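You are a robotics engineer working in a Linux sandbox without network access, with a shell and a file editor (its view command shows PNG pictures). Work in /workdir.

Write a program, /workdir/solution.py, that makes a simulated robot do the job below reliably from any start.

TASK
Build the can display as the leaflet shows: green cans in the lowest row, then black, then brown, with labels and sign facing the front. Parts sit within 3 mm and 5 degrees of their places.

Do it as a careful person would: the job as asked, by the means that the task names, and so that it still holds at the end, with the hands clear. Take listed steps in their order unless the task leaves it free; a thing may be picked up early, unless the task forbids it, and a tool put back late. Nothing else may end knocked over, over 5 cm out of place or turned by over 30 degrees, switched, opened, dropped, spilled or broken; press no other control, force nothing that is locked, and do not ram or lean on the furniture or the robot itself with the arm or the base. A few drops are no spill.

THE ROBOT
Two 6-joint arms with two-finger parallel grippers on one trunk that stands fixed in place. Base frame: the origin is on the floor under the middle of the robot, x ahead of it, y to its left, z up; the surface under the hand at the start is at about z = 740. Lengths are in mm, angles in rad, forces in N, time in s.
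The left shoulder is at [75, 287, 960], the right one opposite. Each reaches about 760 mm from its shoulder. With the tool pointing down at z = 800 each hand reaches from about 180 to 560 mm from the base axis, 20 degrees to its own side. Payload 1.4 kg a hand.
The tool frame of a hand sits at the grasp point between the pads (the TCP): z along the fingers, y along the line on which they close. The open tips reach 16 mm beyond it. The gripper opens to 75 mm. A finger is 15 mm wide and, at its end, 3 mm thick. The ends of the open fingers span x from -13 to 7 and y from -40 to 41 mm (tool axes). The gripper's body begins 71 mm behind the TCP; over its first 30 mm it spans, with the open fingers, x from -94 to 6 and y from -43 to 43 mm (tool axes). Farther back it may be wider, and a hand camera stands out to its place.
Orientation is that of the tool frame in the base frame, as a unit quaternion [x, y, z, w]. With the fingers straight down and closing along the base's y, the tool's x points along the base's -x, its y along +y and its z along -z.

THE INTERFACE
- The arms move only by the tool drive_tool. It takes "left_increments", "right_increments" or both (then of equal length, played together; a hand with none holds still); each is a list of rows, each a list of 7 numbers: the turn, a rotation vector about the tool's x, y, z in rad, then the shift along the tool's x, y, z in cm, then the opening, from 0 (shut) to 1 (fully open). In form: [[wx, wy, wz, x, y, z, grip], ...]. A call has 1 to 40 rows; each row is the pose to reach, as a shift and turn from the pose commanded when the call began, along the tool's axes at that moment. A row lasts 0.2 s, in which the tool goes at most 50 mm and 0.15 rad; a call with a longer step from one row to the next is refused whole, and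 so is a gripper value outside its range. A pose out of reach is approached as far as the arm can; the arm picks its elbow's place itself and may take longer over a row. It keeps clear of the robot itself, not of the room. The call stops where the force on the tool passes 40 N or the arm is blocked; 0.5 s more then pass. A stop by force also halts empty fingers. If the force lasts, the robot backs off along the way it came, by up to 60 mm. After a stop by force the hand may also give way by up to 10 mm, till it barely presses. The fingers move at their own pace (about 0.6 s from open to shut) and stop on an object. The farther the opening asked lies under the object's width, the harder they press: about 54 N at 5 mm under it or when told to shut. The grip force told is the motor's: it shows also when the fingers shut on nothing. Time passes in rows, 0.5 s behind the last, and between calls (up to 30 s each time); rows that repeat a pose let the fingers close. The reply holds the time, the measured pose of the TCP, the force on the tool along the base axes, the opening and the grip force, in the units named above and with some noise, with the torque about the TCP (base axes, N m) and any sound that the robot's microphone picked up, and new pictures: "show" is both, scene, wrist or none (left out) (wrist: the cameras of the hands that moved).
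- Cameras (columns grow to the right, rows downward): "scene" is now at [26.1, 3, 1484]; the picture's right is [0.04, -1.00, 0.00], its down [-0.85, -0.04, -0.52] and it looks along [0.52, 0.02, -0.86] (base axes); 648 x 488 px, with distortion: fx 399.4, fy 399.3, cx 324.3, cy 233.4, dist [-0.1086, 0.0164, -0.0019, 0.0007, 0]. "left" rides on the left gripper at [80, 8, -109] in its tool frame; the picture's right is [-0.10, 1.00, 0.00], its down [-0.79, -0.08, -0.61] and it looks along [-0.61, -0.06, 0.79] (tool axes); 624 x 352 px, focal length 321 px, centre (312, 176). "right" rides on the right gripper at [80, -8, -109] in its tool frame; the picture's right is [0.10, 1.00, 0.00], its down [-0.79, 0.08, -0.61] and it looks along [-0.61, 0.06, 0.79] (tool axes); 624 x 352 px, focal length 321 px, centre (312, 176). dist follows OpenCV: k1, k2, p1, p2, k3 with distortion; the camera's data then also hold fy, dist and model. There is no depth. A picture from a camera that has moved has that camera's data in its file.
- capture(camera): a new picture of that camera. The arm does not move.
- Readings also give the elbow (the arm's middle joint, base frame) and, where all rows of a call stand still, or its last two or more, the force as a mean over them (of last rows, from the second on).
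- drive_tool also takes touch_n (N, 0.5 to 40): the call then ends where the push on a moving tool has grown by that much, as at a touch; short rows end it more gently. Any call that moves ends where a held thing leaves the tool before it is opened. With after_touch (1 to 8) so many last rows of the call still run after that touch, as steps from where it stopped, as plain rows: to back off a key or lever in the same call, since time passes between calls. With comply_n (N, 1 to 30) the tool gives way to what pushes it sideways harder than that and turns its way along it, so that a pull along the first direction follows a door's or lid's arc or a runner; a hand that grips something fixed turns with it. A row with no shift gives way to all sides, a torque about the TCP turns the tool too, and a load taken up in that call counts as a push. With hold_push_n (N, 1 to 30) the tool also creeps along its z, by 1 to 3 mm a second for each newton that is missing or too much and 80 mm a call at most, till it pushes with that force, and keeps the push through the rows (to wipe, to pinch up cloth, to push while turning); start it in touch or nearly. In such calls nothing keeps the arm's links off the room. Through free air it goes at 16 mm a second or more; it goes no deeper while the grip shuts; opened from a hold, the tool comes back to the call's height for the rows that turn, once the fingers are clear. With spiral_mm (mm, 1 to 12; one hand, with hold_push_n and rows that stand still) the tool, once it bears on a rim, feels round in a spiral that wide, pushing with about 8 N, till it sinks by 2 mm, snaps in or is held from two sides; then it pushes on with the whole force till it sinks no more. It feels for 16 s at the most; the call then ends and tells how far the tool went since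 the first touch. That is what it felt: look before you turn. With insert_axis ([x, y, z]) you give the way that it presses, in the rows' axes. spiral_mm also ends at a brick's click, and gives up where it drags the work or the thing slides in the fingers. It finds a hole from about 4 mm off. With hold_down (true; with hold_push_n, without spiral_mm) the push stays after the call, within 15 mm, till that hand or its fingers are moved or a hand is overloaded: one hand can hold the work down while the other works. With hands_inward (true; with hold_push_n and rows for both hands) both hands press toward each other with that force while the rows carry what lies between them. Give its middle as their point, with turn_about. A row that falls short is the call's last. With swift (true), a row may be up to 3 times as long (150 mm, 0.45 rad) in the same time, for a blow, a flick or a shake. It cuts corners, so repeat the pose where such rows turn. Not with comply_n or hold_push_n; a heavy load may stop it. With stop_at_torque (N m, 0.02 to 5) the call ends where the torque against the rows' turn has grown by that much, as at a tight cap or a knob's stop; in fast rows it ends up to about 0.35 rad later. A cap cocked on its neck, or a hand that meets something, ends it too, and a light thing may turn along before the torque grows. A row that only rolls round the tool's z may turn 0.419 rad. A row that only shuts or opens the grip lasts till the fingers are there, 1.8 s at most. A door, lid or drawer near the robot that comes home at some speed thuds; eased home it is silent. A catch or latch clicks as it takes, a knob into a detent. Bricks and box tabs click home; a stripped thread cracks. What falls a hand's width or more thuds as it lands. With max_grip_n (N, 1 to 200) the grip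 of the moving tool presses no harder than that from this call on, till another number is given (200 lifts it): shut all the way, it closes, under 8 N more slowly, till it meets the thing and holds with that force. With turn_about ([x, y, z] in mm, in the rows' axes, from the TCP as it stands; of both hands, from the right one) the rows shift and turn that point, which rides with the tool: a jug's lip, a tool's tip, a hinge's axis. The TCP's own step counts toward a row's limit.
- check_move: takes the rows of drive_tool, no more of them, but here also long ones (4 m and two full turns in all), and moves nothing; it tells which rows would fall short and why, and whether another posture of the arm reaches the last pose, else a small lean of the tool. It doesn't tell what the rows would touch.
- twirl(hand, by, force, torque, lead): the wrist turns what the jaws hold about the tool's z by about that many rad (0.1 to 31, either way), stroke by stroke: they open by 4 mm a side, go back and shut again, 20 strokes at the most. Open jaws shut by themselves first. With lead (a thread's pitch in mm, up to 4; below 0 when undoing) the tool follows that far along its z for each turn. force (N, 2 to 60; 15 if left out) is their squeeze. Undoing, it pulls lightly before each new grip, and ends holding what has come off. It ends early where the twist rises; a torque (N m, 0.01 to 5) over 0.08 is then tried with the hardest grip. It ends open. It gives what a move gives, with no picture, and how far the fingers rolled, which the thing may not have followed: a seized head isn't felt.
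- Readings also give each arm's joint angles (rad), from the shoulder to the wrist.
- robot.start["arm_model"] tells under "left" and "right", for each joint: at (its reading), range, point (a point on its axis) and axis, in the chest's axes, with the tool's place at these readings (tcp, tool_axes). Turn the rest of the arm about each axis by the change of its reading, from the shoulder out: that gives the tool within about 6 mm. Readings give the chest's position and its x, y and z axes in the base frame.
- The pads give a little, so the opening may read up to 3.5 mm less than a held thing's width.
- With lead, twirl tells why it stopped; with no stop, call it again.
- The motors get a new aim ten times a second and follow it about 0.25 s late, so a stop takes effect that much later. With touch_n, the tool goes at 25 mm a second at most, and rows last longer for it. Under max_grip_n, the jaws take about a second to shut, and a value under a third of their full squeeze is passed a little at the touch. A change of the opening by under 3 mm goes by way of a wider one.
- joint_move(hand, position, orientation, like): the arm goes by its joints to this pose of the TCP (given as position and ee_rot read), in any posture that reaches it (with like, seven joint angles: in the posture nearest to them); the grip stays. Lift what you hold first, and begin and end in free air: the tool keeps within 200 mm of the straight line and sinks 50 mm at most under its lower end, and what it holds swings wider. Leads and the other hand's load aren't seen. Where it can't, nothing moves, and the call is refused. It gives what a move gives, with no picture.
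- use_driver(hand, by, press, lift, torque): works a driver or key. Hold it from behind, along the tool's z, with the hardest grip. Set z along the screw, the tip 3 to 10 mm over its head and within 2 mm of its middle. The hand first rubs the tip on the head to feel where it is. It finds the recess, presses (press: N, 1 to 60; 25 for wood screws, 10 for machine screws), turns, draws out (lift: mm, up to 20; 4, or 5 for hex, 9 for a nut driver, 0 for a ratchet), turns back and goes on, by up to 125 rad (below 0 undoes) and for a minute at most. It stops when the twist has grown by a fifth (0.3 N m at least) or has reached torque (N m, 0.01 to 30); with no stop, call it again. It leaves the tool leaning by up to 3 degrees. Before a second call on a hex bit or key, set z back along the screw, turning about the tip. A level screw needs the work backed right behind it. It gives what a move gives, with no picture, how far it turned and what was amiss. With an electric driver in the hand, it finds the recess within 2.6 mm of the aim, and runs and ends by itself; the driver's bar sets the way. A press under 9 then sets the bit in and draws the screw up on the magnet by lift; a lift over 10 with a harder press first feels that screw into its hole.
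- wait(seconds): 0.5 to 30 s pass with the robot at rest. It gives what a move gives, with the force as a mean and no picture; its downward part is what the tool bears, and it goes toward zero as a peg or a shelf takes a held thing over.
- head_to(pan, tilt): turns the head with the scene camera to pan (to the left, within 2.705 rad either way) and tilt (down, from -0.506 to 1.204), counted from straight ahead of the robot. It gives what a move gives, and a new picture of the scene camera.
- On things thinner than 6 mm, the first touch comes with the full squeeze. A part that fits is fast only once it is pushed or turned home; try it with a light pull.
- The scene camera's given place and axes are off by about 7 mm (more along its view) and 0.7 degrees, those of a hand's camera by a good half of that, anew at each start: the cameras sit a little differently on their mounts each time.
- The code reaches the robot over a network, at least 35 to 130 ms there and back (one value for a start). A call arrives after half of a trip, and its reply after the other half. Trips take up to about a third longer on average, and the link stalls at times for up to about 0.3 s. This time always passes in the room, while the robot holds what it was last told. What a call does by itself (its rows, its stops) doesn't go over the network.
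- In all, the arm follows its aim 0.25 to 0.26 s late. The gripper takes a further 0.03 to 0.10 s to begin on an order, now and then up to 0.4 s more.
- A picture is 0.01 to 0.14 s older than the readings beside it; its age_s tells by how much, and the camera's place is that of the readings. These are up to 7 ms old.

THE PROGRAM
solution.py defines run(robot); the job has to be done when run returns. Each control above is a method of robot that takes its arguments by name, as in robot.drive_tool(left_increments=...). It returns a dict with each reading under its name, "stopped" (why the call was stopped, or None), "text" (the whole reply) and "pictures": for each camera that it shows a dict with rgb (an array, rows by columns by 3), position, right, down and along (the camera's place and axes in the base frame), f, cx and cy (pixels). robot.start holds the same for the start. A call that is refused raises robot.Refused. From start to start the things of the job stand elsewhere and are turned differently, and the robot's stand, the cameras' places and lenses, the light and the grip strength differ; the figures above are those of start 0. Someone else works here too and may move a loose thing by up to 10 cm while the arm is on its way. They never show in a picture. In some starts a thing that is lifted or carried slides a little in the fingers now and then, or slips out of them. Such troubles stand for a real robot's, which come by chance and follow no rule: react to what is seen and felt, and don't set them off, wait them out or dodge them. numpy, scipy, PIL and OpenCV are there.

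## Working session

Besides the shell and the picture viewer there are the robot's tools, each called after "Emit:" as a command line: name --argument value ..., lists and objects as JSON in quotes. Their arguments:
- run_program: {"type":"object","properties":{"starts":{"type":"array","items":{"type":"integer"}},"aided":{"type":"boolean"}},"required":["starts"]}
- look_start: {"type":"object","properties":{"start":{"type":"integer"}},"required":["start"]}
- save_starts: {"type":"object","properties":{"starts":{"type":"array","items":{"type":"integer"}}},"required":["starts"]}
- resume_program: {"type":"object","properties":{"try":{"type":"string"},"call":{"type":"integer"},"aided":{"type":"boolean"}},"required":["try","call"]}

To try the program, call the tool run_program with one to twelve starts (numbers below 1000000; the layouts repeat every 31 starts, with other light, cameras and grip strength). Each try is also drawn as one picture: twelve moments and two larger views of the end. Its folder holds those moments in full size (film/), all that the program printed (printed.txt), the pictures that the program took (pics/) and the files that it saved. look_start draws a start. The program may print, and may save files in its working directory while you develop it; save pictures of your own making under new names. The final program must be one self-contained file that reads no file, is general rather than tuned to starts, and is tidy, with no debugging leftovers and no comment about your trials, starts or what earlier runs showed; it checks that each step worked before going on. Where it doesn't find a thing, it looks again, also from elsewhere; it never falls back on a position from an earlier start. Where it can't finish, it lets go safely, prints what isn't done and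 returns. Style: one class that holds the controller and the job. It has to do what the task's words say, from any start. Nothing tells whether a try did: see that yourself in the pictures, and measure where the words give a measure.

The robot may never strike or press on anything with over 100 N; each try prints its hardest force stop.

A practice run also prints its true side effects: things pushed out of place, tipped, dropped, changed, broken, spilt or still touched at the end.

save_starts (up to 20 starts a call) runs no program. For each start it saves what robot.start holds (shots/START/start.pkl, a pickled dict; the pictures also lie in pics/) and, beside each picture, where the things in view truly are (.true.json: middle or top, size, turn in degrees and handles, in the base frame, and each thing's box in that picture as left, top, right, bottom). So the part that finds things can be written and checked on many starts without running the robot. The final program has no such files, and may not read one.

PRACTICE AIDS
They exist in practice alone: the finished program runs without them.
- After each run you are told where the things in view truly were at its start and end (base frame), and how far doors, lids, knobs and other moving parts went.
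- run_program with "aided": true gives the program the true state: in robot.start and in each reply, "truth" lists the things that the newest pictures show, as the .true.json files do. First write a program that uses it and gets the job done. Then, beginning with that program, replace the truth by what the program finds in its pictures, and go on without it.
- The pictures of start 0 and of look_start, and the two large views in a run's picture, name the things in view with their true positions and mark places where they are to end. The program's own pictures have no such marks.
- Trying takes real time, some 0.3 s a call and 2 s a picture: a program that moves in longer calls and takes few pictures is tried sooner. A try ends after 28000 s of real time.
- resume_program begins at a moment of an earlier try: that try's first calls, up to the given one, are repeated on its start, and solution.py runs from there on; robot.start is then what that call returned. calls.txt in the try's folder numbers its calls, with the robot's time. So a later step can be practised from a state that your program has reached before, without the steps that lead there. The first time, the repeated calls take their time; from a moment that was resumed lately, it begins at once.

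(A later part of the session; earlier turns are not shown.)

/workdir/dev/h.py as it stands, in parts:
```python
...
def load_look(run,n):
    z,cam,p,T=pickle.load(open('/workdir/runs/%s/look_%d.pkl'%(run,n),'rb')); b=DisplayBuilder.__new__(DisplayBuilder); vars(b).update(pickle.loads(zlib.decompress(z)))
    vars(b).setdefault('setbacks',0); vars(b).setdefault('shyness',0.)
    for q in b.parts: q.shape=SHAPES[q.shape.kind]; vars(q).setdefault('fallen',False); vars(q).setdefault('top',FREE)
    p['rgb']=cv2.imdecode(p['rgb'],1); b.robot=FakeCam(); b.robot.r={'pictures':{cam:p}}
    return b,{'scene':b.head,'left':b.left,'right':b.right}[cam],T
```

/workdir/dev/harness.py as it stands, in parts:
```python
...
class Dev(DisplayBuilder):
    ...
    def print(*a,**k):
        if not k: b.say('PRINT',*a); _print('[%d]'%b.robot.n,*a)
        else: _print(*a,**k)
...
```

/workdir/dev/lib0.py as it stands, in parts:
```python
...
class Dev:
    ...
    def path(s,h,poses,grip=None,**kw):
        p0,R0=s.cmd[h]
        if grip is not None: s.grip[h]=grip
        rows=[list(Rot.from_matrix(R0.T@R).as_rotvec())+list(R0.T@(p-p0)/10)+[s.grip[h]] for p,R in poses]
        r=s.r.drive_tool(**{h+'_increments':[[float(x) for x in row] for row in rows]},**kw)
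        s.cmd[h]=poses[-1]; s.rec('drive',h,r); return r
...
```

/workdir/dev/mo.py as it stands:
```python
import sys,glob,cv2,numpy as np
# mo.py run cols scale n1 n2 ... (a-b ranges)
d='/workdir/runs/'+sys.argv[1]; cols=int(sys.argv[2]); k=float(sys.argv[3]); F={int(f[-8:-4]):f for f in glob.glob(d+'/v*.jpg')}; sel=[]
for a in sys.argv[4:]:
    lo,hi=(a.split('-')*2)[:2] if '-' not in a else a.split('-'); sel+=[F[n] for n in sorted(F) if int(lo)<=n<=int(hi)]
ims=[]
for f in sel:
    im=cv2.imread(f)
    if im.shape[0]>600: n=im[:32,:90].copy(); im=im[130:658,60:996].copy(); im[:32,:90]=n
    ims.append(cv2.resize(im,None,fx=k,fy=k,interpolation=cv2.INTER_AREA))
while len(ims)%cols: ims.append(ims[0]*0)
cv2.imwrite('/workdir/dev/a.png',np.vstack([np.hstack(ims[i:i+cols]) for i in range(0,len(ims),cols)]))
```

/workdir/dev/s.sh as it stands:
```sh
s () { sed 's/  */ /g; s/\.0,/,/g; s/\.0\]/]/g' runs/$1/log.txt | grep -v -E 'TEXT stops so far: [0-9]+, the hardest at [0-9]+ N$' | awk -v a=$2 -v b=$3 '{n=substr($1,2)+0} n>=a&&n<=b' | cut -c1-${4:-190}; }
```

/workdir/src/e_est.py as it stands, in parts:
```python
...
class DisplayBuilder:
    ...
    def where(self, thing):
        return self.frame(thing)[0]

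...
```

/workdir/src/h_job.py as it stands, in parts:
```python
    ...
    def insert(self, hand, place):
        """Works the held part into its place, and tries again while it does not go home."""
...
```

```bash
cd /workdir; ls runs/041_start95/v00[0-3]*; python dev/mo.py 041_start95 2 0.8 1-20; python - <<'E'
import sys; sys.path.insert(0,'dev')
from h import *
b,c,T=load_look('041_start95',17)
for t in T: print(t['name'],t['centre'],t['yaw'])
for p in b.parts: print(p.number,p.shape.kind,b.where(p)[:3,3].round())
E
```

```text
runs/041_start95/v0004.jpg
runs/041_start95/v0005.jpg
runs/041_start95/v0007.jpg
runs/041_start95/v0009.jpg
runs/041_start95/v0011.jpg
runs/041_start95/v0013.jpg
runs/041_start95/v0015.jpg
runs/041_start95/v0017.jpg
runs/041_start95/v0019.jpg
runs/041_start95/v0022.jpg
runs/041_start95/v0024.jpg
runs/041_start95/v0026.jpg
runs/041_start95/v0028.jpg
runs/041_start95/v0030.jpg
runs/041_start95/v0032.jpg
runs/041_start95/v0034.jpg
runs/041_start95/v0036.jpg
runs/041_start95/v0038.jpg
display base [366.0, -1.0, 752.0] -170.0
stepped side [444.0, -183.0, 835.0] 3.0
stepped side [446.0, -228.0, 835.0] 3.0
three-well shelf [308.0, 307.0, 746.0] 102.0
slim sweet corn tuna can [275.0, -335.0, 768.0] -123.0
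slim sweet corn tuna can [388.0, -437.0, 768.0] -65.0
slim sweet corn tuna can [655.0, -300.0, 768.0] -11.0
three-well shelf [434.0, 315.0, 746.0] -82.0
slim hot pepper tuna can [277.0, -455.0, 768.0] -32.0
slim hot pepper tuna can [510.0, -351.0, 768.0] -10.0
slim hot pepper tuna can [594.0, -456.0, 768.0] -132.0
two-well shelf [595.0, 251.0, 746.0] -91.0
slim sweet pepper tuna can [366.0, -354.0, 768.0] -28.0
slim sweet pepper tuna can [474.0, -448.0, 768.0] -122.0
header sign [449.0, -273.0, 778.0] -177.0
panel rest [446.0, -228.0, 750.0] -87.0
0 base [361.   0. 740.]
1 long row [302. 307. 740.]
2 long row [428. 316. 740.]
3 short row [588. 252. 740.]
4 side [ 440. -182.  748.]
5 side [ 442. -227.  748.]
6 sign [ 445. -272.  748.]
7 can [ 274. -456.  740.]
8 can [ 271. -335.  740.]
9 can [ 363. -354.  740.]
10 can [ 592. -456.  740.]
11 can [ 508. -350.  740.]
12 can [ 385. -437.  740.]
13 can [ 472. -448.  740.]
14 can [ 344. -285.  740.]
```

View /workdir/dev/a.png

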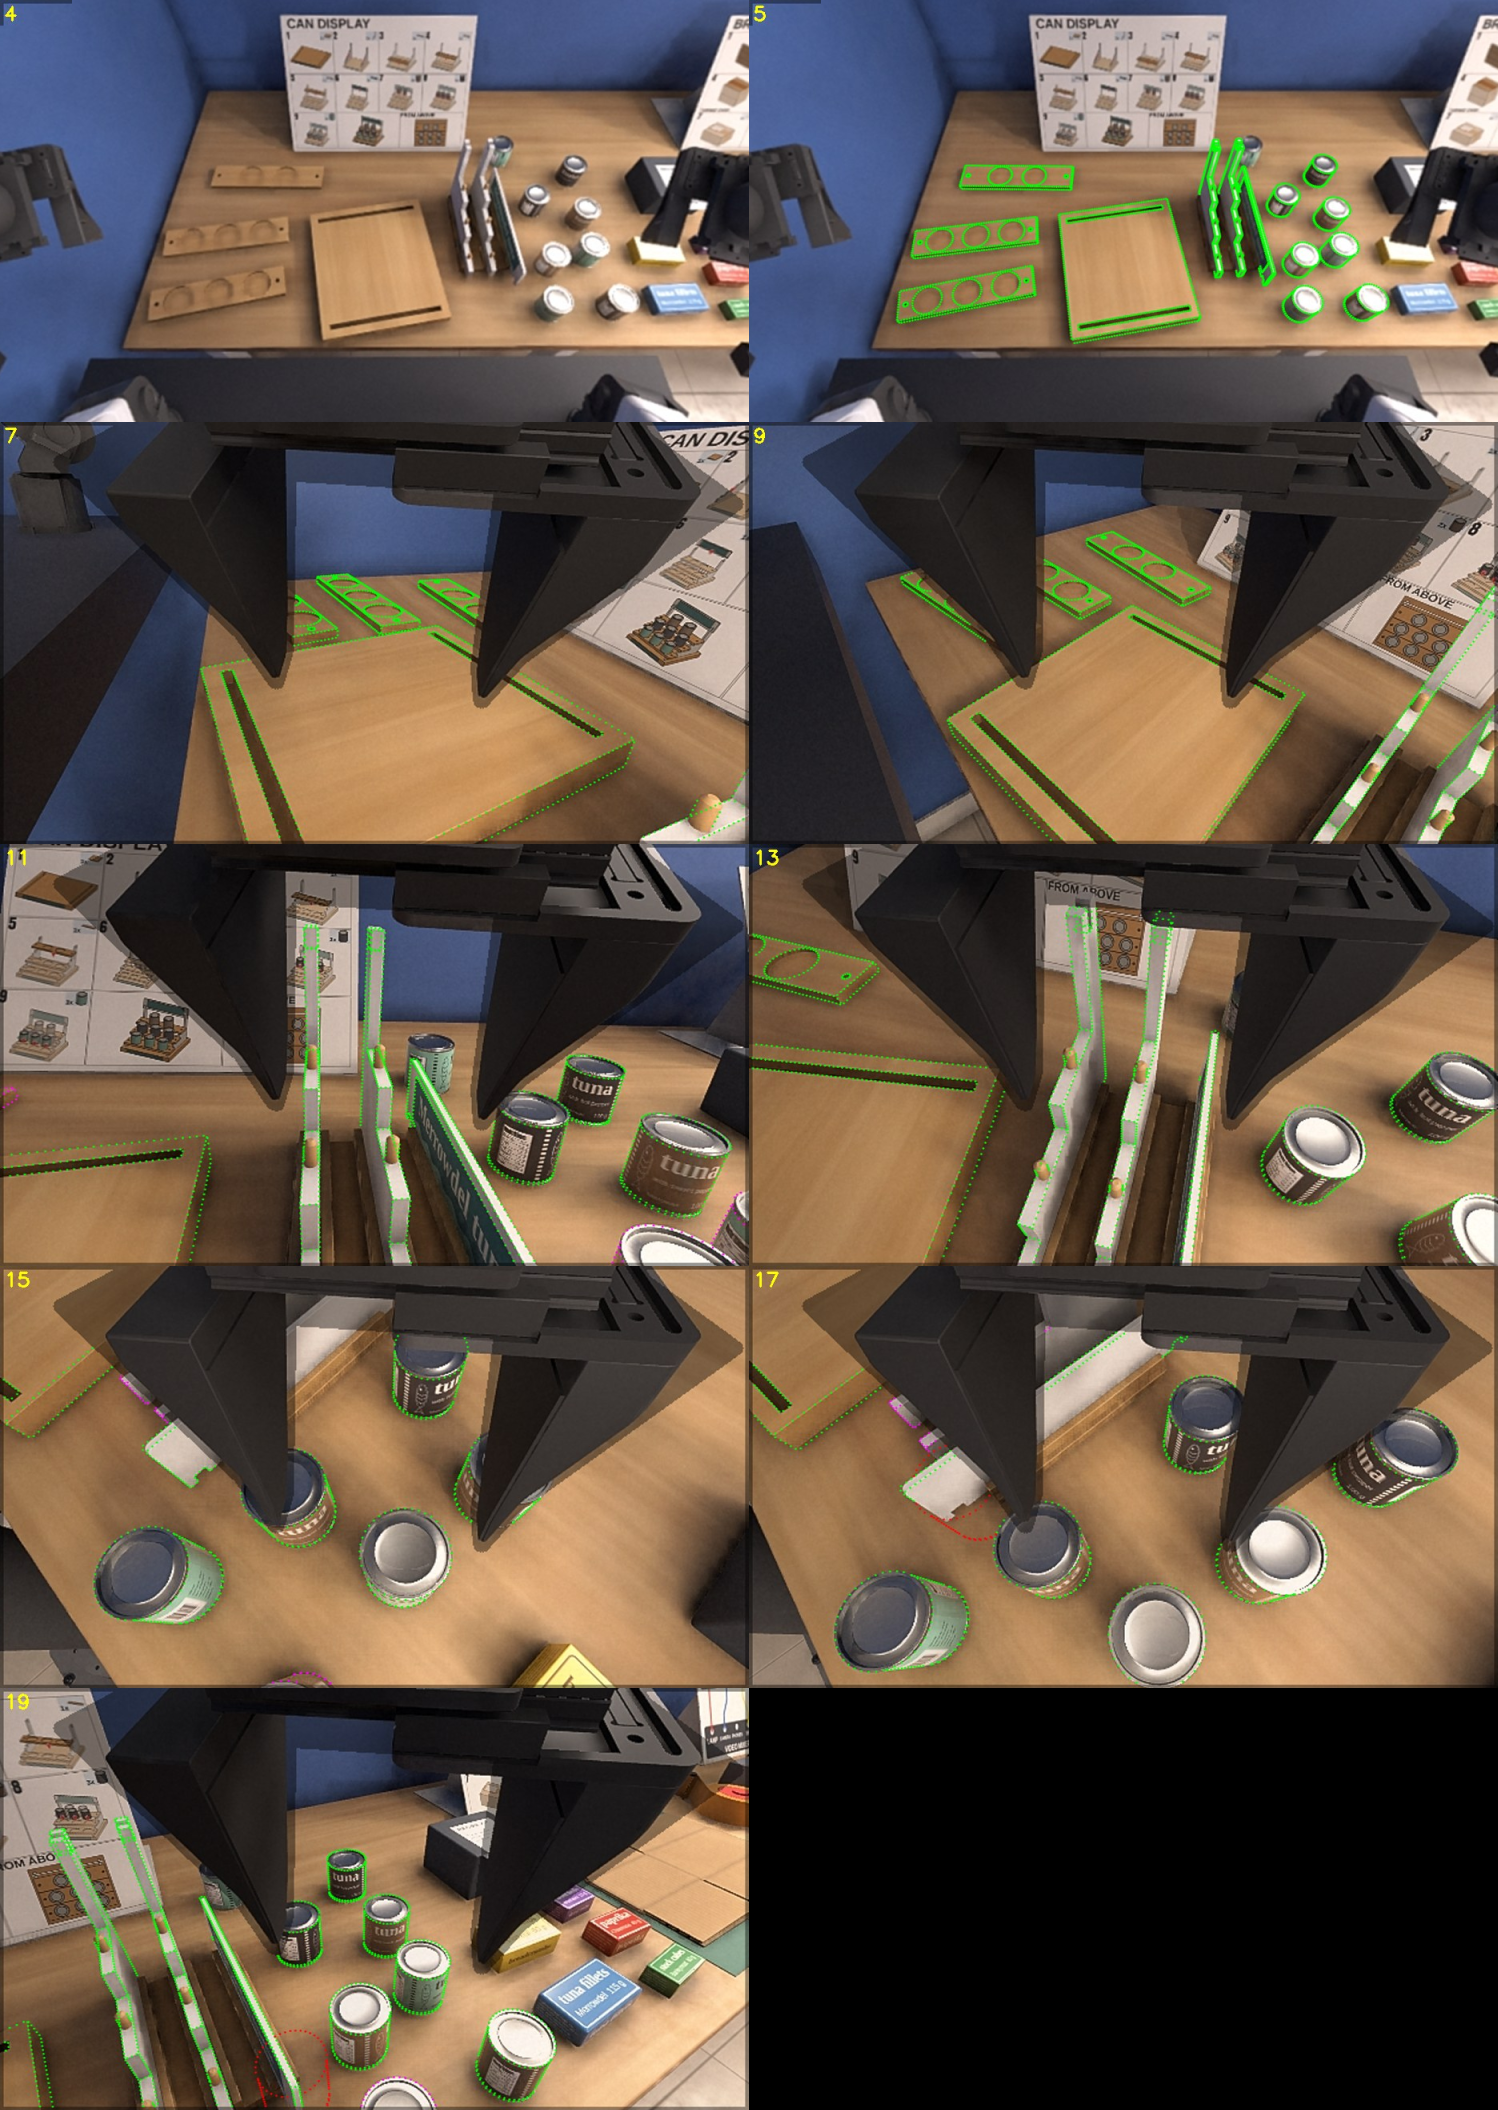

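```bash
cd /workdir; . dev/s.sh; s 041_start100 555 660 260
```

```text
[557 1062s] lined 1 [0.3 0.1 0. ] [ 0.1 -0. 0.1] [355, -67, 859] -89.0 8 z[827, 891]
[559 1067s] look left 10 seen; can12*0.45/1.00/1
[560 1067s] miss can7 0.5 0.6 0.2 [-0.1 0.5 0.6] [-0. -0.1 -0.2] [353, -68, 844] -89.0 1 z[816, 873]
[560 1067s] work True (-0.1 0.4 0.6|-0 -0 -0) [353, -68, 844] -89.0 1 z[816, 873]
[562 1073s] let go can7 est [349.7 -74.5 816.3] yaw -89.9 tilt 0.1 TRUE [353, -68, 844] -89.0 0 z[816, 872]
[564 1073s] miss can7 0.2 1.0 0.9 [-0.1 -0.2 0.8] [0.3 0.3 0.9] [353, -68, 844] -89.0 0 z[816, 872]
[564 1073s] STEP green can 1 of the lowest row
[565 1073s] reach right can14 est [ 553.1 -319.5 739.9] yaw -47.9 tilt 0.0 TRUE [558, -311, 768] -47.0 0 z[740, 796] grasp 56 [ 0. 0. 38.] tilt 20
[578 1101s] shut 51.8 off [-3.2 -1.2 -0.9] [ 0.3 -0.6 -0.4]
[581 1105s] insert green can 1 of the lowest row
[583 1121s] post [ -6.1 310.3 121.2] cpu 0.1
[586 1125s] lined 1 [-0.7 0.1 -0.1] [-0.3 0.2 -0.1] [292, 85, 829] -90.0 9 z[797, 861]
[591 1132s] lined 3 [-0.4 0.3 -0.1] [0.6 1. 0.5] [292, 82, 828] -102.0 10 z[796, 861]
[594 1137s] miss can14 212.8 0.9 166.6 [150.5 150.3 0.6] [ -0.3 -1.1 166.6] [290, 81, 814] -103.0 1 z[786, 843]
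[594 1137s] work False (98.3 156.5 0.5|-0 -1 167) [290, 81, 814] -103.0 1 z[786, 843]
[595 1140s] PRINT Setback: the right arm cannot reach that far
[599 1160s] TEXT stops so far: 1, the hardest at 40 N | stopped in row 14 (right hand): the force on the tool passed its limit at 40 N (the readings are from after the stop); the commanded pose is now the measured one
[599 1160s] PRINT Setback: the right arm stopped: stopped in row 14 (right hand): the force on the tool passed its limit at 40 N (the readings are from after the stop); the commanded pose is now the measured one
[602 1170s] post [-231.7 310. 143.8] cpu 0.2
[603 1170s] look left 0 seen; can9*0.33/0.01/3 can14*0.25/0.09/3 long2*0.29/0.00/1 can13*0.18/0.04/2 can12*0.18/0.08/2 can11*0.37/0.01/14 side4*0.25/0.02/19 shor3*0.43/0.08/11 can10*0.24/0.06/3
[604 1170s] look right 0 seen; long2*0.22/0.00/2 long1*0.26/0.01/2 base0*0.39/0.11/20 can14*0.13/0.01/0 side4*0.35/0.02/5
[605 1170s] look left 0 seen; can9*0.31/0.05/2 can14*0.20/0.03/1 long2*0.30/0.01/3 can13*0.21/0.01/5 can12*0.15/0.06/1 can11*0.40/0.01/14 side4*0.29/0.05/17 shor3*0.42/0.18/7 can10*0.27/0.02/6
[606 1170s] look right 1 seen; long2*0.22/0.02/1 long1*0.29/0.01/1 base0*0.49/0.03/12 can14:0.51/0.07/13 side4*0.33/0.07/3
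[612 1226s] TEXT stops so far: 2, the hardest at 40 N | stopped in row 40 (right hand): the arm was blocked (hand on something outside); the commanded pose is now the measured one
[612 1226s] PRINT Setback: the right arm stopped: stopped in row 40 (right hand): the arm was blocked (hand on something outside); the commanded pose is now the measured one
[615 1236s] TEXT stops so far: 3, the hardest at 40 N | stopped in row 18 (right hand): the arm was blocked; the commanded pose is now the measured one
[615 1236s] PRINT Setback: the right arm stopped: stopped in row 18 (right hand): the arm was blocked; the commanded pose is now the measured one
[618 1247s] post [-78. 369.4 144.3] cpu 0.1
[619 1247s] look left 0 seen; sign6*0.25/0.03/3 long2*0.14/0.01/0 long1*0.29/0.05/20 can10*0.19/0.02/0 can14*0.23/0.04/5 side4*0.23/1.00/1 can12*0.17/0.00/3 can13*0.23/0.04/12 can7*0.32/0.08/12 can11*0.19/0.03/0 shor3*0.24/0.01/15 can9*0.16/0.00/7
[620 1247s] look right 1 seen; long2*0.22/0.01/3 long1*0.23/0.09/5 can14:0.57/0.06/8
[621 1247s] look left 0 seen; sign6*0.26/0.10/2 long2*0.17/0.06/2 long1*0.25/0.05/15 can10*0.15/0.01/1 can14*0.49/0.15/4 side4*0.29/1.00/0 can12*0.26/0.00/4 can13*0.18/0.02/2 can7*0.24/0.00/7 can11*0.19/0.06/1 shor3*0.21/0.03/11 can9*0.25/0.04/1 base0*0.41/0.1
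[622 1247s] look right 1 seen; long2*0.22/0.01/0 long1*0.23/0.02/4 base0*0.25/0.06/11 can14:0.78/0.07/4
[623 1256s] TEXT heard: thud | stops so far: 3, the hardest at 40 N
[630 1273s] lined 8 [-28.6 -16.9 5.4] [ 1.5 -7.6 -22.1] [453, -85, 879] 79.0 12 z[844, 914]
[631 1273s] look left 3 seen; sign6*0.04/1.00/0 long2*0.04/1.00/0 can14*0.30/0.01/10 can10*0.14/0.02/8 side4*0.21/0.09/5 can12*0.16/0.01/1 can7*0.16/0.00/8 can11*0.31/0.14/12 shor3*0.25/1.00/1
[632 1273s] look right 2 seen; long2*0.28/1.00/0 long1*0.27/1.00/0 base0*0.36/0.01/9 can14:0.81/0.08/4 can13*0.16/1.00/2 can7*0.14/1.00/4
[633 1273s] look left 3 seen; sign6*0.17/0.01/10 long2*0.03/1.00/0 can14*0.21/0.01/8 can10*0.19/1.00/1 side4*0.11/1.00/3 can12*0.25/1.00/2 can7*0.13/1.00/2 can11*0.30/1.00/4 shor3*0.13/1.00/2
[634 1273s] look right 2 seen; long2*0.09/1.00/0 long1*0.36/0.03/9 base0*0.13/0.01/0 can14*0.75/0.02/1 can13*0.15/0.01/1
[642 1295s] lined 8 [-19.7 -17.8 12.9] [ -2.7 -9.4 -22.5] [461, -83, 862] 79.0 9 z[829, 895]
[644 1302s] look left 2 seen; sign6*0.24/0.12/16 long2*0.04/1.00/0 can10*0.13/0.04/2 can14*0.42/0.13/8 can12*0.16/1.00/0 side4*0.18/0.03/5 can7*0.19/0.02/2 shor3*0.28/0.14/0 can11*0.01/1.00/1
[645 1302s] look right 2 seen; long2*0.30/0.02/5 long1*0.44/0.03/1 base0*0.34/0.00/2 can14:0.87/0.07/6 can13*0.31/0.00/5
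[645 1302s] work False (-3.4 -5.8 43.4|11 -17 -20) [463, -80, 866] 80.0 17 z[830, 902]
[646 1306s] PRINT Setback: the right arm cannot reach that far
[646 1306s] PRINT Setback: the green can 1 of the lowest row did not go in
[647 1306s] look right 2 seen; long2*0.27/0.01/4 base0*0.65/0.16/38 long1*0.44/0.02/1 can14:0.77/0.09/10 can13*0.24/0.07/5
[652 1324s] TEXT the right forearm leant on something, up to 8 N | stops so far: 3, the hardest at 40 N
[654 1330s] TEXT the right forearm leant on something, up to 4 N | stops so far: 4, the hardest at 40 N | stopped in row 21 (right hand): the arm was blocked (forearm on something outside); the commanded pose is now the measured one
[654 1330s] PRINT Setback: the right arm stopped: stopped in row 21 (right hand): the arm was blocked (forearm on something outside); the commanded pose is now the measured one
[660 1347s] look right 1 seen; base0*0.06/1.00/3 can14:0.82/0.13/0
```

```bash
cd /workdir; cat src/b_arm.py; cat src/c_work.py
```

```text
# ------------------------------------------------------------------ the arms

JOINTS = [0, 1, 3, 4, 5, 6]
JOINT_AXES = (Z, Y, Y, Y, X, Z)
LINK_MASSES = ((1, (132, 0, 0), 1.4), (2, (126, 0, 0), 1.0), (3, (0, 0, -74), 0.45),
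               (4, (0, 0, -35), 0.4), (6, (-40, 0, -90), 0.65))
STIFFNESS = np.array([80, 80, 80, 5, 5, 5]) * 1000.0
FRICTION_LAG = np.array([[9, 27, 22, 22, 15, 15], [-9, -19, -22, -20, -16, -15]]) / 1000
SCATTER = np.array([2.0, 0.0, 5.0, 3.0, 3.0, 2.5]) / 1000
SHOULDER, STILL = 1, 2
WRIST_LEAD = 0.8
LEAST_BEND, EASY_BEND = 0.12, 0.4
FULL_OPENING = 75.0
TIP = 15.5
DOWN = spin(Y, np.pi)

# Balls (x, y, z, radius) that fill a finger, with y counted from its pad, and the rest of a hand.
FINGER_BALLS = np.array([
    (4.5, 1, 14.5, 1), (-4.5, 1, 14.5, 1), (5, 2, 7, 2), (-3, 2, 7, 2), (-10, 2, 7, 2),
    (5, 2.5, -2, 2.5), (-6, 2.5, -2, 2.5), (-17, 2.5, -2, 2.5), (-21.5, 2, -8, 3), (5, 3.5, -14, 3.5),
    (-6, 3.5, -14, 3.5), (-16, 3.5, -14, 3.5), (-27, 3.5, -14, 3.5), (-34, 4, -22, 4.5), (2, 7, -32, 7),
    (-18, 7, -32, 7), (-42, 6, -31, 6), (-51, 7, -38, 7), (-60, 8, -45, 8), (-70, 10, -52, 10),
    (-2, 12, -57, 12), (-27, 12, -57, 12), (-54, 12, -57, 12), (-81, 12, -62, 12)])
PALM_BALLS = np.array(
    [(x, y, -86, 17) for x in (-9, -33, -56, -79) for y in (-33, -11, 11, 33)]
    + [(-45, 0, z, 36) for z in (-125, -165)]
    + [(87, 0, -117, 25), (50, 0, -135, 12), (20, 0, -140, 12)])
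FINGERS = 2 * len(FINGER_BALLS)


def arm_geometry(start, name):
    """The arm as a chain of plain turns and shifts, from the model that the robot tells."""
    model = start['arm_model'][name]
    at, limits, point, axis = (np.array(model[key], float)[JOINTS] for key in ('at', 'range', 'point', 'axis'))
    outward = np.cross(axis[1], EZ)
    outward *= np.sign(outward @ (point[1] - point[0]))
    heading = np.arctan2(outward[1], outward[0])
    plane = inverse(shift(*point[0]) @ spin(Z, heading))
    p, a = apply(plane, point), axis @ plane[:3, :3].T
    sign = np.sign([a[0, Z], a[1, Y], a[2, Y], a[3, Y], a[4, X], a[5, Z]])
    a = a * sign[:, None]
    pitch = [np.arctan2(-v[Z], v[X]) for v in (p[2] - p[1], p[3] - p[2], a[4])]
    angles = np.array([heading, *np.diff(pitch, prepend=0), -np.arcsin(a[5, Y]), at[5] * sign[5]])
    drop = (p[4] - p[3]) @ np.cross(a[4], EY)
    links = [shift(), shift(p[1, X], 0, p[1, Z]), shift(norm(p[2] - p[1])), shift(norm(p[3] - p[2])),
             shift(z=drop), shift(), shift()]
    arm = Record(root=point[0] + start['chest position'], sign=sign, zero=angles - at * sign,
                 limits=limits, links=links)
    limits[2] = np.sort((np.maximum(limits[2] * sign[2] + arm.zero[2], LEAST_BEND) - arm.zero[2]) * sign[2])
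    tool = pose(np.array(model['tcp']) - point[0], Rotation.from_matrix(np.transpose(model['tool_axes'])).as_matrix())
    links[6] = inverse(link_frames(arm, at)[5]) @ tool
    return arm


def link_frames(arm, joints):
    """The frames of the six links and of the tool, seen from the arm's root."""
    angles = joints * arm.sign + arm.zero
    frames, t = [], np.eye(4)
    for i, axis in enumerate(JOINT_AXES):
        t = t @ arm.links[i] @ spin(axis, angles[..., i])
        frames.append(t)
    return np.stack(frames + [t @ arm.links[6]], axis=-3)


def solve_arm(arm, tool):
    """The joints that give these tool poses, and how far (rad) the elbow is from stretched."""
    wrist = tool @ inverse(arm.links[6])
    x, y, z = np.moveaxis(wrist[..., :3, 3], -1, 0)
    heading = np.arctan2(y, x)
    r = spin(Z, -heading) @ wrist
    pitch = np.arctan2(r[..., 0, 2], r[..., 2, 2])
    upper, fore, drop = arm.links[2][X, 3], arm.links[3][X, 3], arm.links[4][Z, 3]
    out = np.hypot(x, y) - arm.links[1][X, 3] - drop * np.sin(pitch)
    up = z - arm.links[1][Z, 3] - drop * np.cos(pitch)
    elbow = np.arccos(np.clip((out ** 2 + up ** 2 - upper ** 2 - fore ** 2) / (2 * upper * fore), -1, 1))
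    shoulder = -np.arctan2(up, out) - np.arctan2(fore * np.sin(elbow), upper + fore * np.cos(elbow))
    angles = np.stack([heading, shoulder, elbow, pitch - shoulder - elbow,
                       -np.arcsin(np.clip(r[..., 1, 2], -1, 1)), np.arctan2(r[..., 1, 0], r[..., 1, 1])], axis=-1)
    middle = arm.limits.mean(axis=1)
    return middle + wrap((angles - arm.zero) * arm.sign - middle), elbow


def joint_axes(arm, frames):
    """The directions of the six joint axes and a point on each."""
    axes = np.stack([frames[..., i, :3, axis] for i, axis in enumerate(JOINT_AXES)], axis=-2)
    return axes * arm.sign[:, None], frames[..., :6, :3, 3]


def torques(arm, frames, link, point, force):
    """The joint torques (N mm) of a force that acts on this point of a link."""
    axes, pivots = joint_axes(arm, frames)
    where = apply(frames[..., link, :, :], [point])
    return (axes * np.cross(where - pivots, force)).sum(axis=-1) * (np.arange(6) <= link)


def error_terms(arm, joints, lag):
    """What a joint's true angle may differ by from its reading: a constant, flex, sag and play."""
    frames = link_frames(arm, joints)
    weight = sum(torques(arm, frames, link, point, -9.81 * kg * EZ) for link, point, kg in LINK_MASSES)
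    lag = lag * np.ones_like(joints)
    return np.stack([np.ones_like(lag), lag, weight / 1000, np.tanh(lag / 0.01)], axis=-2)


def arm_balls(frames, opening):
    """Centres and radii of balls that fill the arm: the fingers first, the upper arm last."""
    hand = np.vstack([FINGER_BALLS, FINGER_BALLS * (1, -1, 1, 1), PALM_BALLS])
    groups = ((6, hand), (3, np.array([(20, 0, -70, 40), (0, 0, 0, 42)])),
              (2, np.array([(x, 0, 0, 42) for x in range(0, 250, 50)])),
              (1, np.array([(x, 0, 0, 45) for x in (150, 200)])))
    centres = np.concatenate([apply(frames[..., link, :, :], balls[:, :3]) for link, balls in groups], axis=-2)
    half = np.asarray(opening)[..., None, None] / 2 * frames[..., 6, None, :3, Y]
    centres[..., :FINGERS, :] += half * np.repeat([1, -1], FINGERS // 2)[:, None]
    return centres, np.concatenate([balls[:, 3] for _, balls in groups])


# ------------------------------------------------------------------ where parts go and how they are taken

def make_places():
    """The places of the display in the base's frame, in the leaflet's order."""
    def place(name, kind, t, colour=None):
        return Record(name=name, kind=kind, pose=t, colour=colour, part=None, parent=None)

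    floor, rows = BASE_TOP - SLOT_DEPTH, list(zip(('lowest', 'middle', 'top'), ('long row', 'long row', 'short row'), STEPS))
    places = [place(f'{name} side', 'side', flat(x, 0, np.pi / 2, floor)) for name, x in (('left', -SLOT_X), ('right', SLOT_X))]
    places += [place(f'{name} shelf', kind, shift(0, y, floor + z)) for name, kind, (y, z) in rows]
    places.append(place('sign', 'sign', shift(0, POST_X, floor + POST_TOP - POST_NOTCH - SIGN_NOTCH)))
    for (name, kind, (y, z)), colour in list(zip(rows, ROW_COLOURS))[::-1]:
        places += [place(f'{colour} can {i + 1} of the {name} row', 'can', shift(x, y, floor + z + SHELF_TOP - WELL_DEPTH), colour)
                   for i, x in enumerate(WELLS[kind])]
    return places


def pinches(spots, headings, tilts, width, play, by_tips=False, best_tilt=0):
    """Rows of (tool pose, width, opening, cost). A spot is the TCP, or the lowest point of the tips, and a cost."""
    rows = []
    for (x, y, z, cost), heading, tilt in product(spots, headings, np.array(tilts) * RAD):
        z += (TIP * np.cos(tilt) + 5.5 * abs(np.sin(tilt))) * by_tips
        tool = shift(x, y, z) @ spin(Z, heading * RAD) @ spin(Y, -tilt) @ DOWN
        rows.append((tool, width, min(width + 2 * play, FULL_OPENING), cost + (8 if best_tilt else 2) * (tilt - best_tilt * RAD) ** 2))
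    return rows


def make_grasps(kind):
    if kind == 'base':
        rows = pinches([(x, y, BASE_TOP - PINCH_DEPTH, abs(y) / 100) for x in (-127.5, 127.5) for y in range(-80, 81, 40)],
                       (90, -90), (10, 20, 30, 40, 50), 15, 3.3, by_tips=True, best_tilt=40)
    elif kind == 'side':
        rows = pinches([(33, 0, 70, 0), (55, 0, 68, 0.7)], (0,), range(20, 66, 5), 9, 14)
        rows += pinches([(93, 0, 140, 3)], (0, 180), range(0, 50, 10), 9, 14)
        for face in (1, -1):
            across_post = pinches([(POST_X, face * z, -1, 3) for z in (115, 140)] + [(POST_X, face * 115, -3, 3.6)],
                                  (90, -90), range(-40, 41, 10), 24, 10, by_tips=True)
            rows += [(spin(X, face * np.pi / 2) @ tool, *rest) for tool, *rest in across_post]
    elif kind == 'sign':
        rows = pinches([(x, 0, 44, abs(x) / 25) for x in range(-80, 81, 20)], (0, 180), range(0, 56, 5), 5, 16)
    elif kind == 'can':
        rows = pinches([(0, 0, 38, 0), (0, 0, 46, 0.8)], range(0, 360, 10), range(0, 51, 10), 53, 11)
        rows += pinches([(0, 0, 32, WEB_COST)], range(0, 360, 15), (-115, -90, -70, -60, -50, -40, 70, 90, 115), 53, 11)
        by_ends = pinches([(0, CAN_TOP / 2, 4, 2 * WEB_COST)], (0, 180), (0,), CAN_TOP, 10)
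        rows += [(spin(Z, turn * RAD) @ STANDING @ tool, *rest) for turn in range(0, 360, 15) for tool, *rest in by_ends]
    else:
        wells = np.array(WELLS[kind])
        rows = pinches([(x, 0, 2.5, abs(x) / 25) for x in (0, 20, -20, 45, -45)], (0, 180), range(-20, 51, 10), 60, 8, by_tips=True)
        rows += pinches([(x, 0, SHELF_TOP - WELL_DEPTH - 1, WEB_COST) for x in (wells[1:] + wells[:-1]) / 2],
                        (90, -90), range(-10, 51, 10), wells[1] - wells[0] - 53.6, 10, by_tips=True)
    return Record(**{key: np.array(column) for key, column in zip(('tools', 'widths', 'openings', 'costs'), zip(*rows))})


WEB_COST, PINCH_DEPTH = 5.0, 12.0
PINCH_WEIGHTS = np.array([0.3, 0.9, 0.3, 20, 10, 20])
GRASPS = {kind: make_grasps(kind) for kind in SHAPES}
HOVER, LIFT = 48.0, 25.0


def backed(tools, far=HOVER):
    """The tool poses from which a grasp is approached: above it and behind it."""
    result = np.array(tools)
    result[..., :3, 3] += far * unit(EZ - result[..., :3, Z])
    return result


def way_in(kind):
    """How a part is worked into its place, which is the origin.

    It comes askew with its toe first, which finds the opening and leads the rest. A step is a pose
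    and a push at the toe. The first is where the part would touch the rim: it is lined up hovering
    over that, and dives a little farther. After each phase of steps the toe must be under a height.
    The weights tell how much each shift and turn matters at the touch.
    """
    def step(at, push=(0, 0, 0), roll=0, pitch=0):
        return shift(*at) @ about(toe, spin(Y, pitch * RAD) @ spin(X, roll * RAD)), push

    def phase(under, *steps):
        return Record(under=under, poses=np.array([t for t, _ in steps]), pushes=np.array([push for _, push in steps], float))

    if kind == 'side':
        toe, top, hover, dive, weights = (-105, 0, 0), SLOT_DEPTH, 10, 4, (0.3, 0.7, 1, 15, 25, 50)
        phases = [phase(top - 3, step((9, 2.3, top), (0, -1.0, 0), 12, -5), step((8, 0, top - 9), (0, -0.6, -0.5), 0, -5)),
                  phase(8.0, step((-1, 0, 3), (-1.0, 0, -0.5), 0, -5), step((-1, 0, 2), (-1.0, 0, -0.5), 0, -1),
                        step((0, 0, -1), (-0.3, 0, -1)))]
    elif kind == 'sign':
        toe, top, hover, dive, weights = (0, 0, 0), POST_NOTCH, 10, 5, (1, 0.5, 1, 15, 70, 80)
        phases = [phase(top + SIGN_NOTCH - 2, step((0, 1.5, top + SIGN_NOTCH), roll=12)),
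                  phase(top - 3, step((0, 2.5, top - 3), roll=12), step((0, 2.5, top - 3), (0, -1.0, -0.5), 12),
                        step((0, 0, top - 9), (0, -0.7, -1), 1)),
                  phase(4.5, step((0, 0, -1), (0, 0, -1)))]
    elif kind == 'can':
        toe, hover, dive, weights = (CAN_RADIUS, 0, 0), 9, 3, (0.5, 0.8, 1, 15, 15, 25)
        phases = [phase(3.5, step((-4, 0, 2), (0.8, 0, 0), pitch=8), step((1, 0, -2), (0.6, 0, -1)), step((0, 0, -2), (0, 0, -1)))]
    else:
        toe, hover, dive, weights = (0, 0, 0), 6, 7, (0.8, 1, 1, 15, 35, 115)
        phases = [phase(PEG_HEIGHT - 0.8, step((0, 0, PEG_HEIGHT))), phase(7.0, step((0, 0, 5), (0, 0, -0.7)), step((0, 0, -1), (0, 0, -1.5)))]
    return Record(toe=toe, hover=hover, dive=dive, weights=np.array(weights), phases=phases, touch=phases[0].poses[0])


WAYS_IN = {kind: way_in(kind) for kind in SHAPES}


def over_place(kind):
    """The pose of a part, seen from its place, at which its way in begins."""
    return shift(0, 0 if kind == 'side' else -14, 22) @ WAYS_IN[kind].touch
```

```bash
cd /workdir; ls runs/041_start100/v05[89]*; python dev/mo.py 041_start100 2 0.8 579-598; sed -n 592,600p runs/041_start100/calls.txt | cut -c1-200
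```

```text
runs/041_start100/v0581.jpg
runs/041_start100/v0584.jpg
runs/041_start100/v0585.jpg
runs/041_start100/v0587.jpg
runs/041_start100/v0588.jpg
runs/041_start100/v0593.jpg
runs/041_start100/v0594.jpg
592 1137.0 s drive_tool
593 1137.1 s capture
594 1137.7 s capture
595 1140.4 s drive_tool
596 1142.0 s drive_tool
597 1147.8 s drive_tool
598 1156.8 s drive_tool
599 1160.1 s drive_tool
600 1161.7 s drive_tool
```

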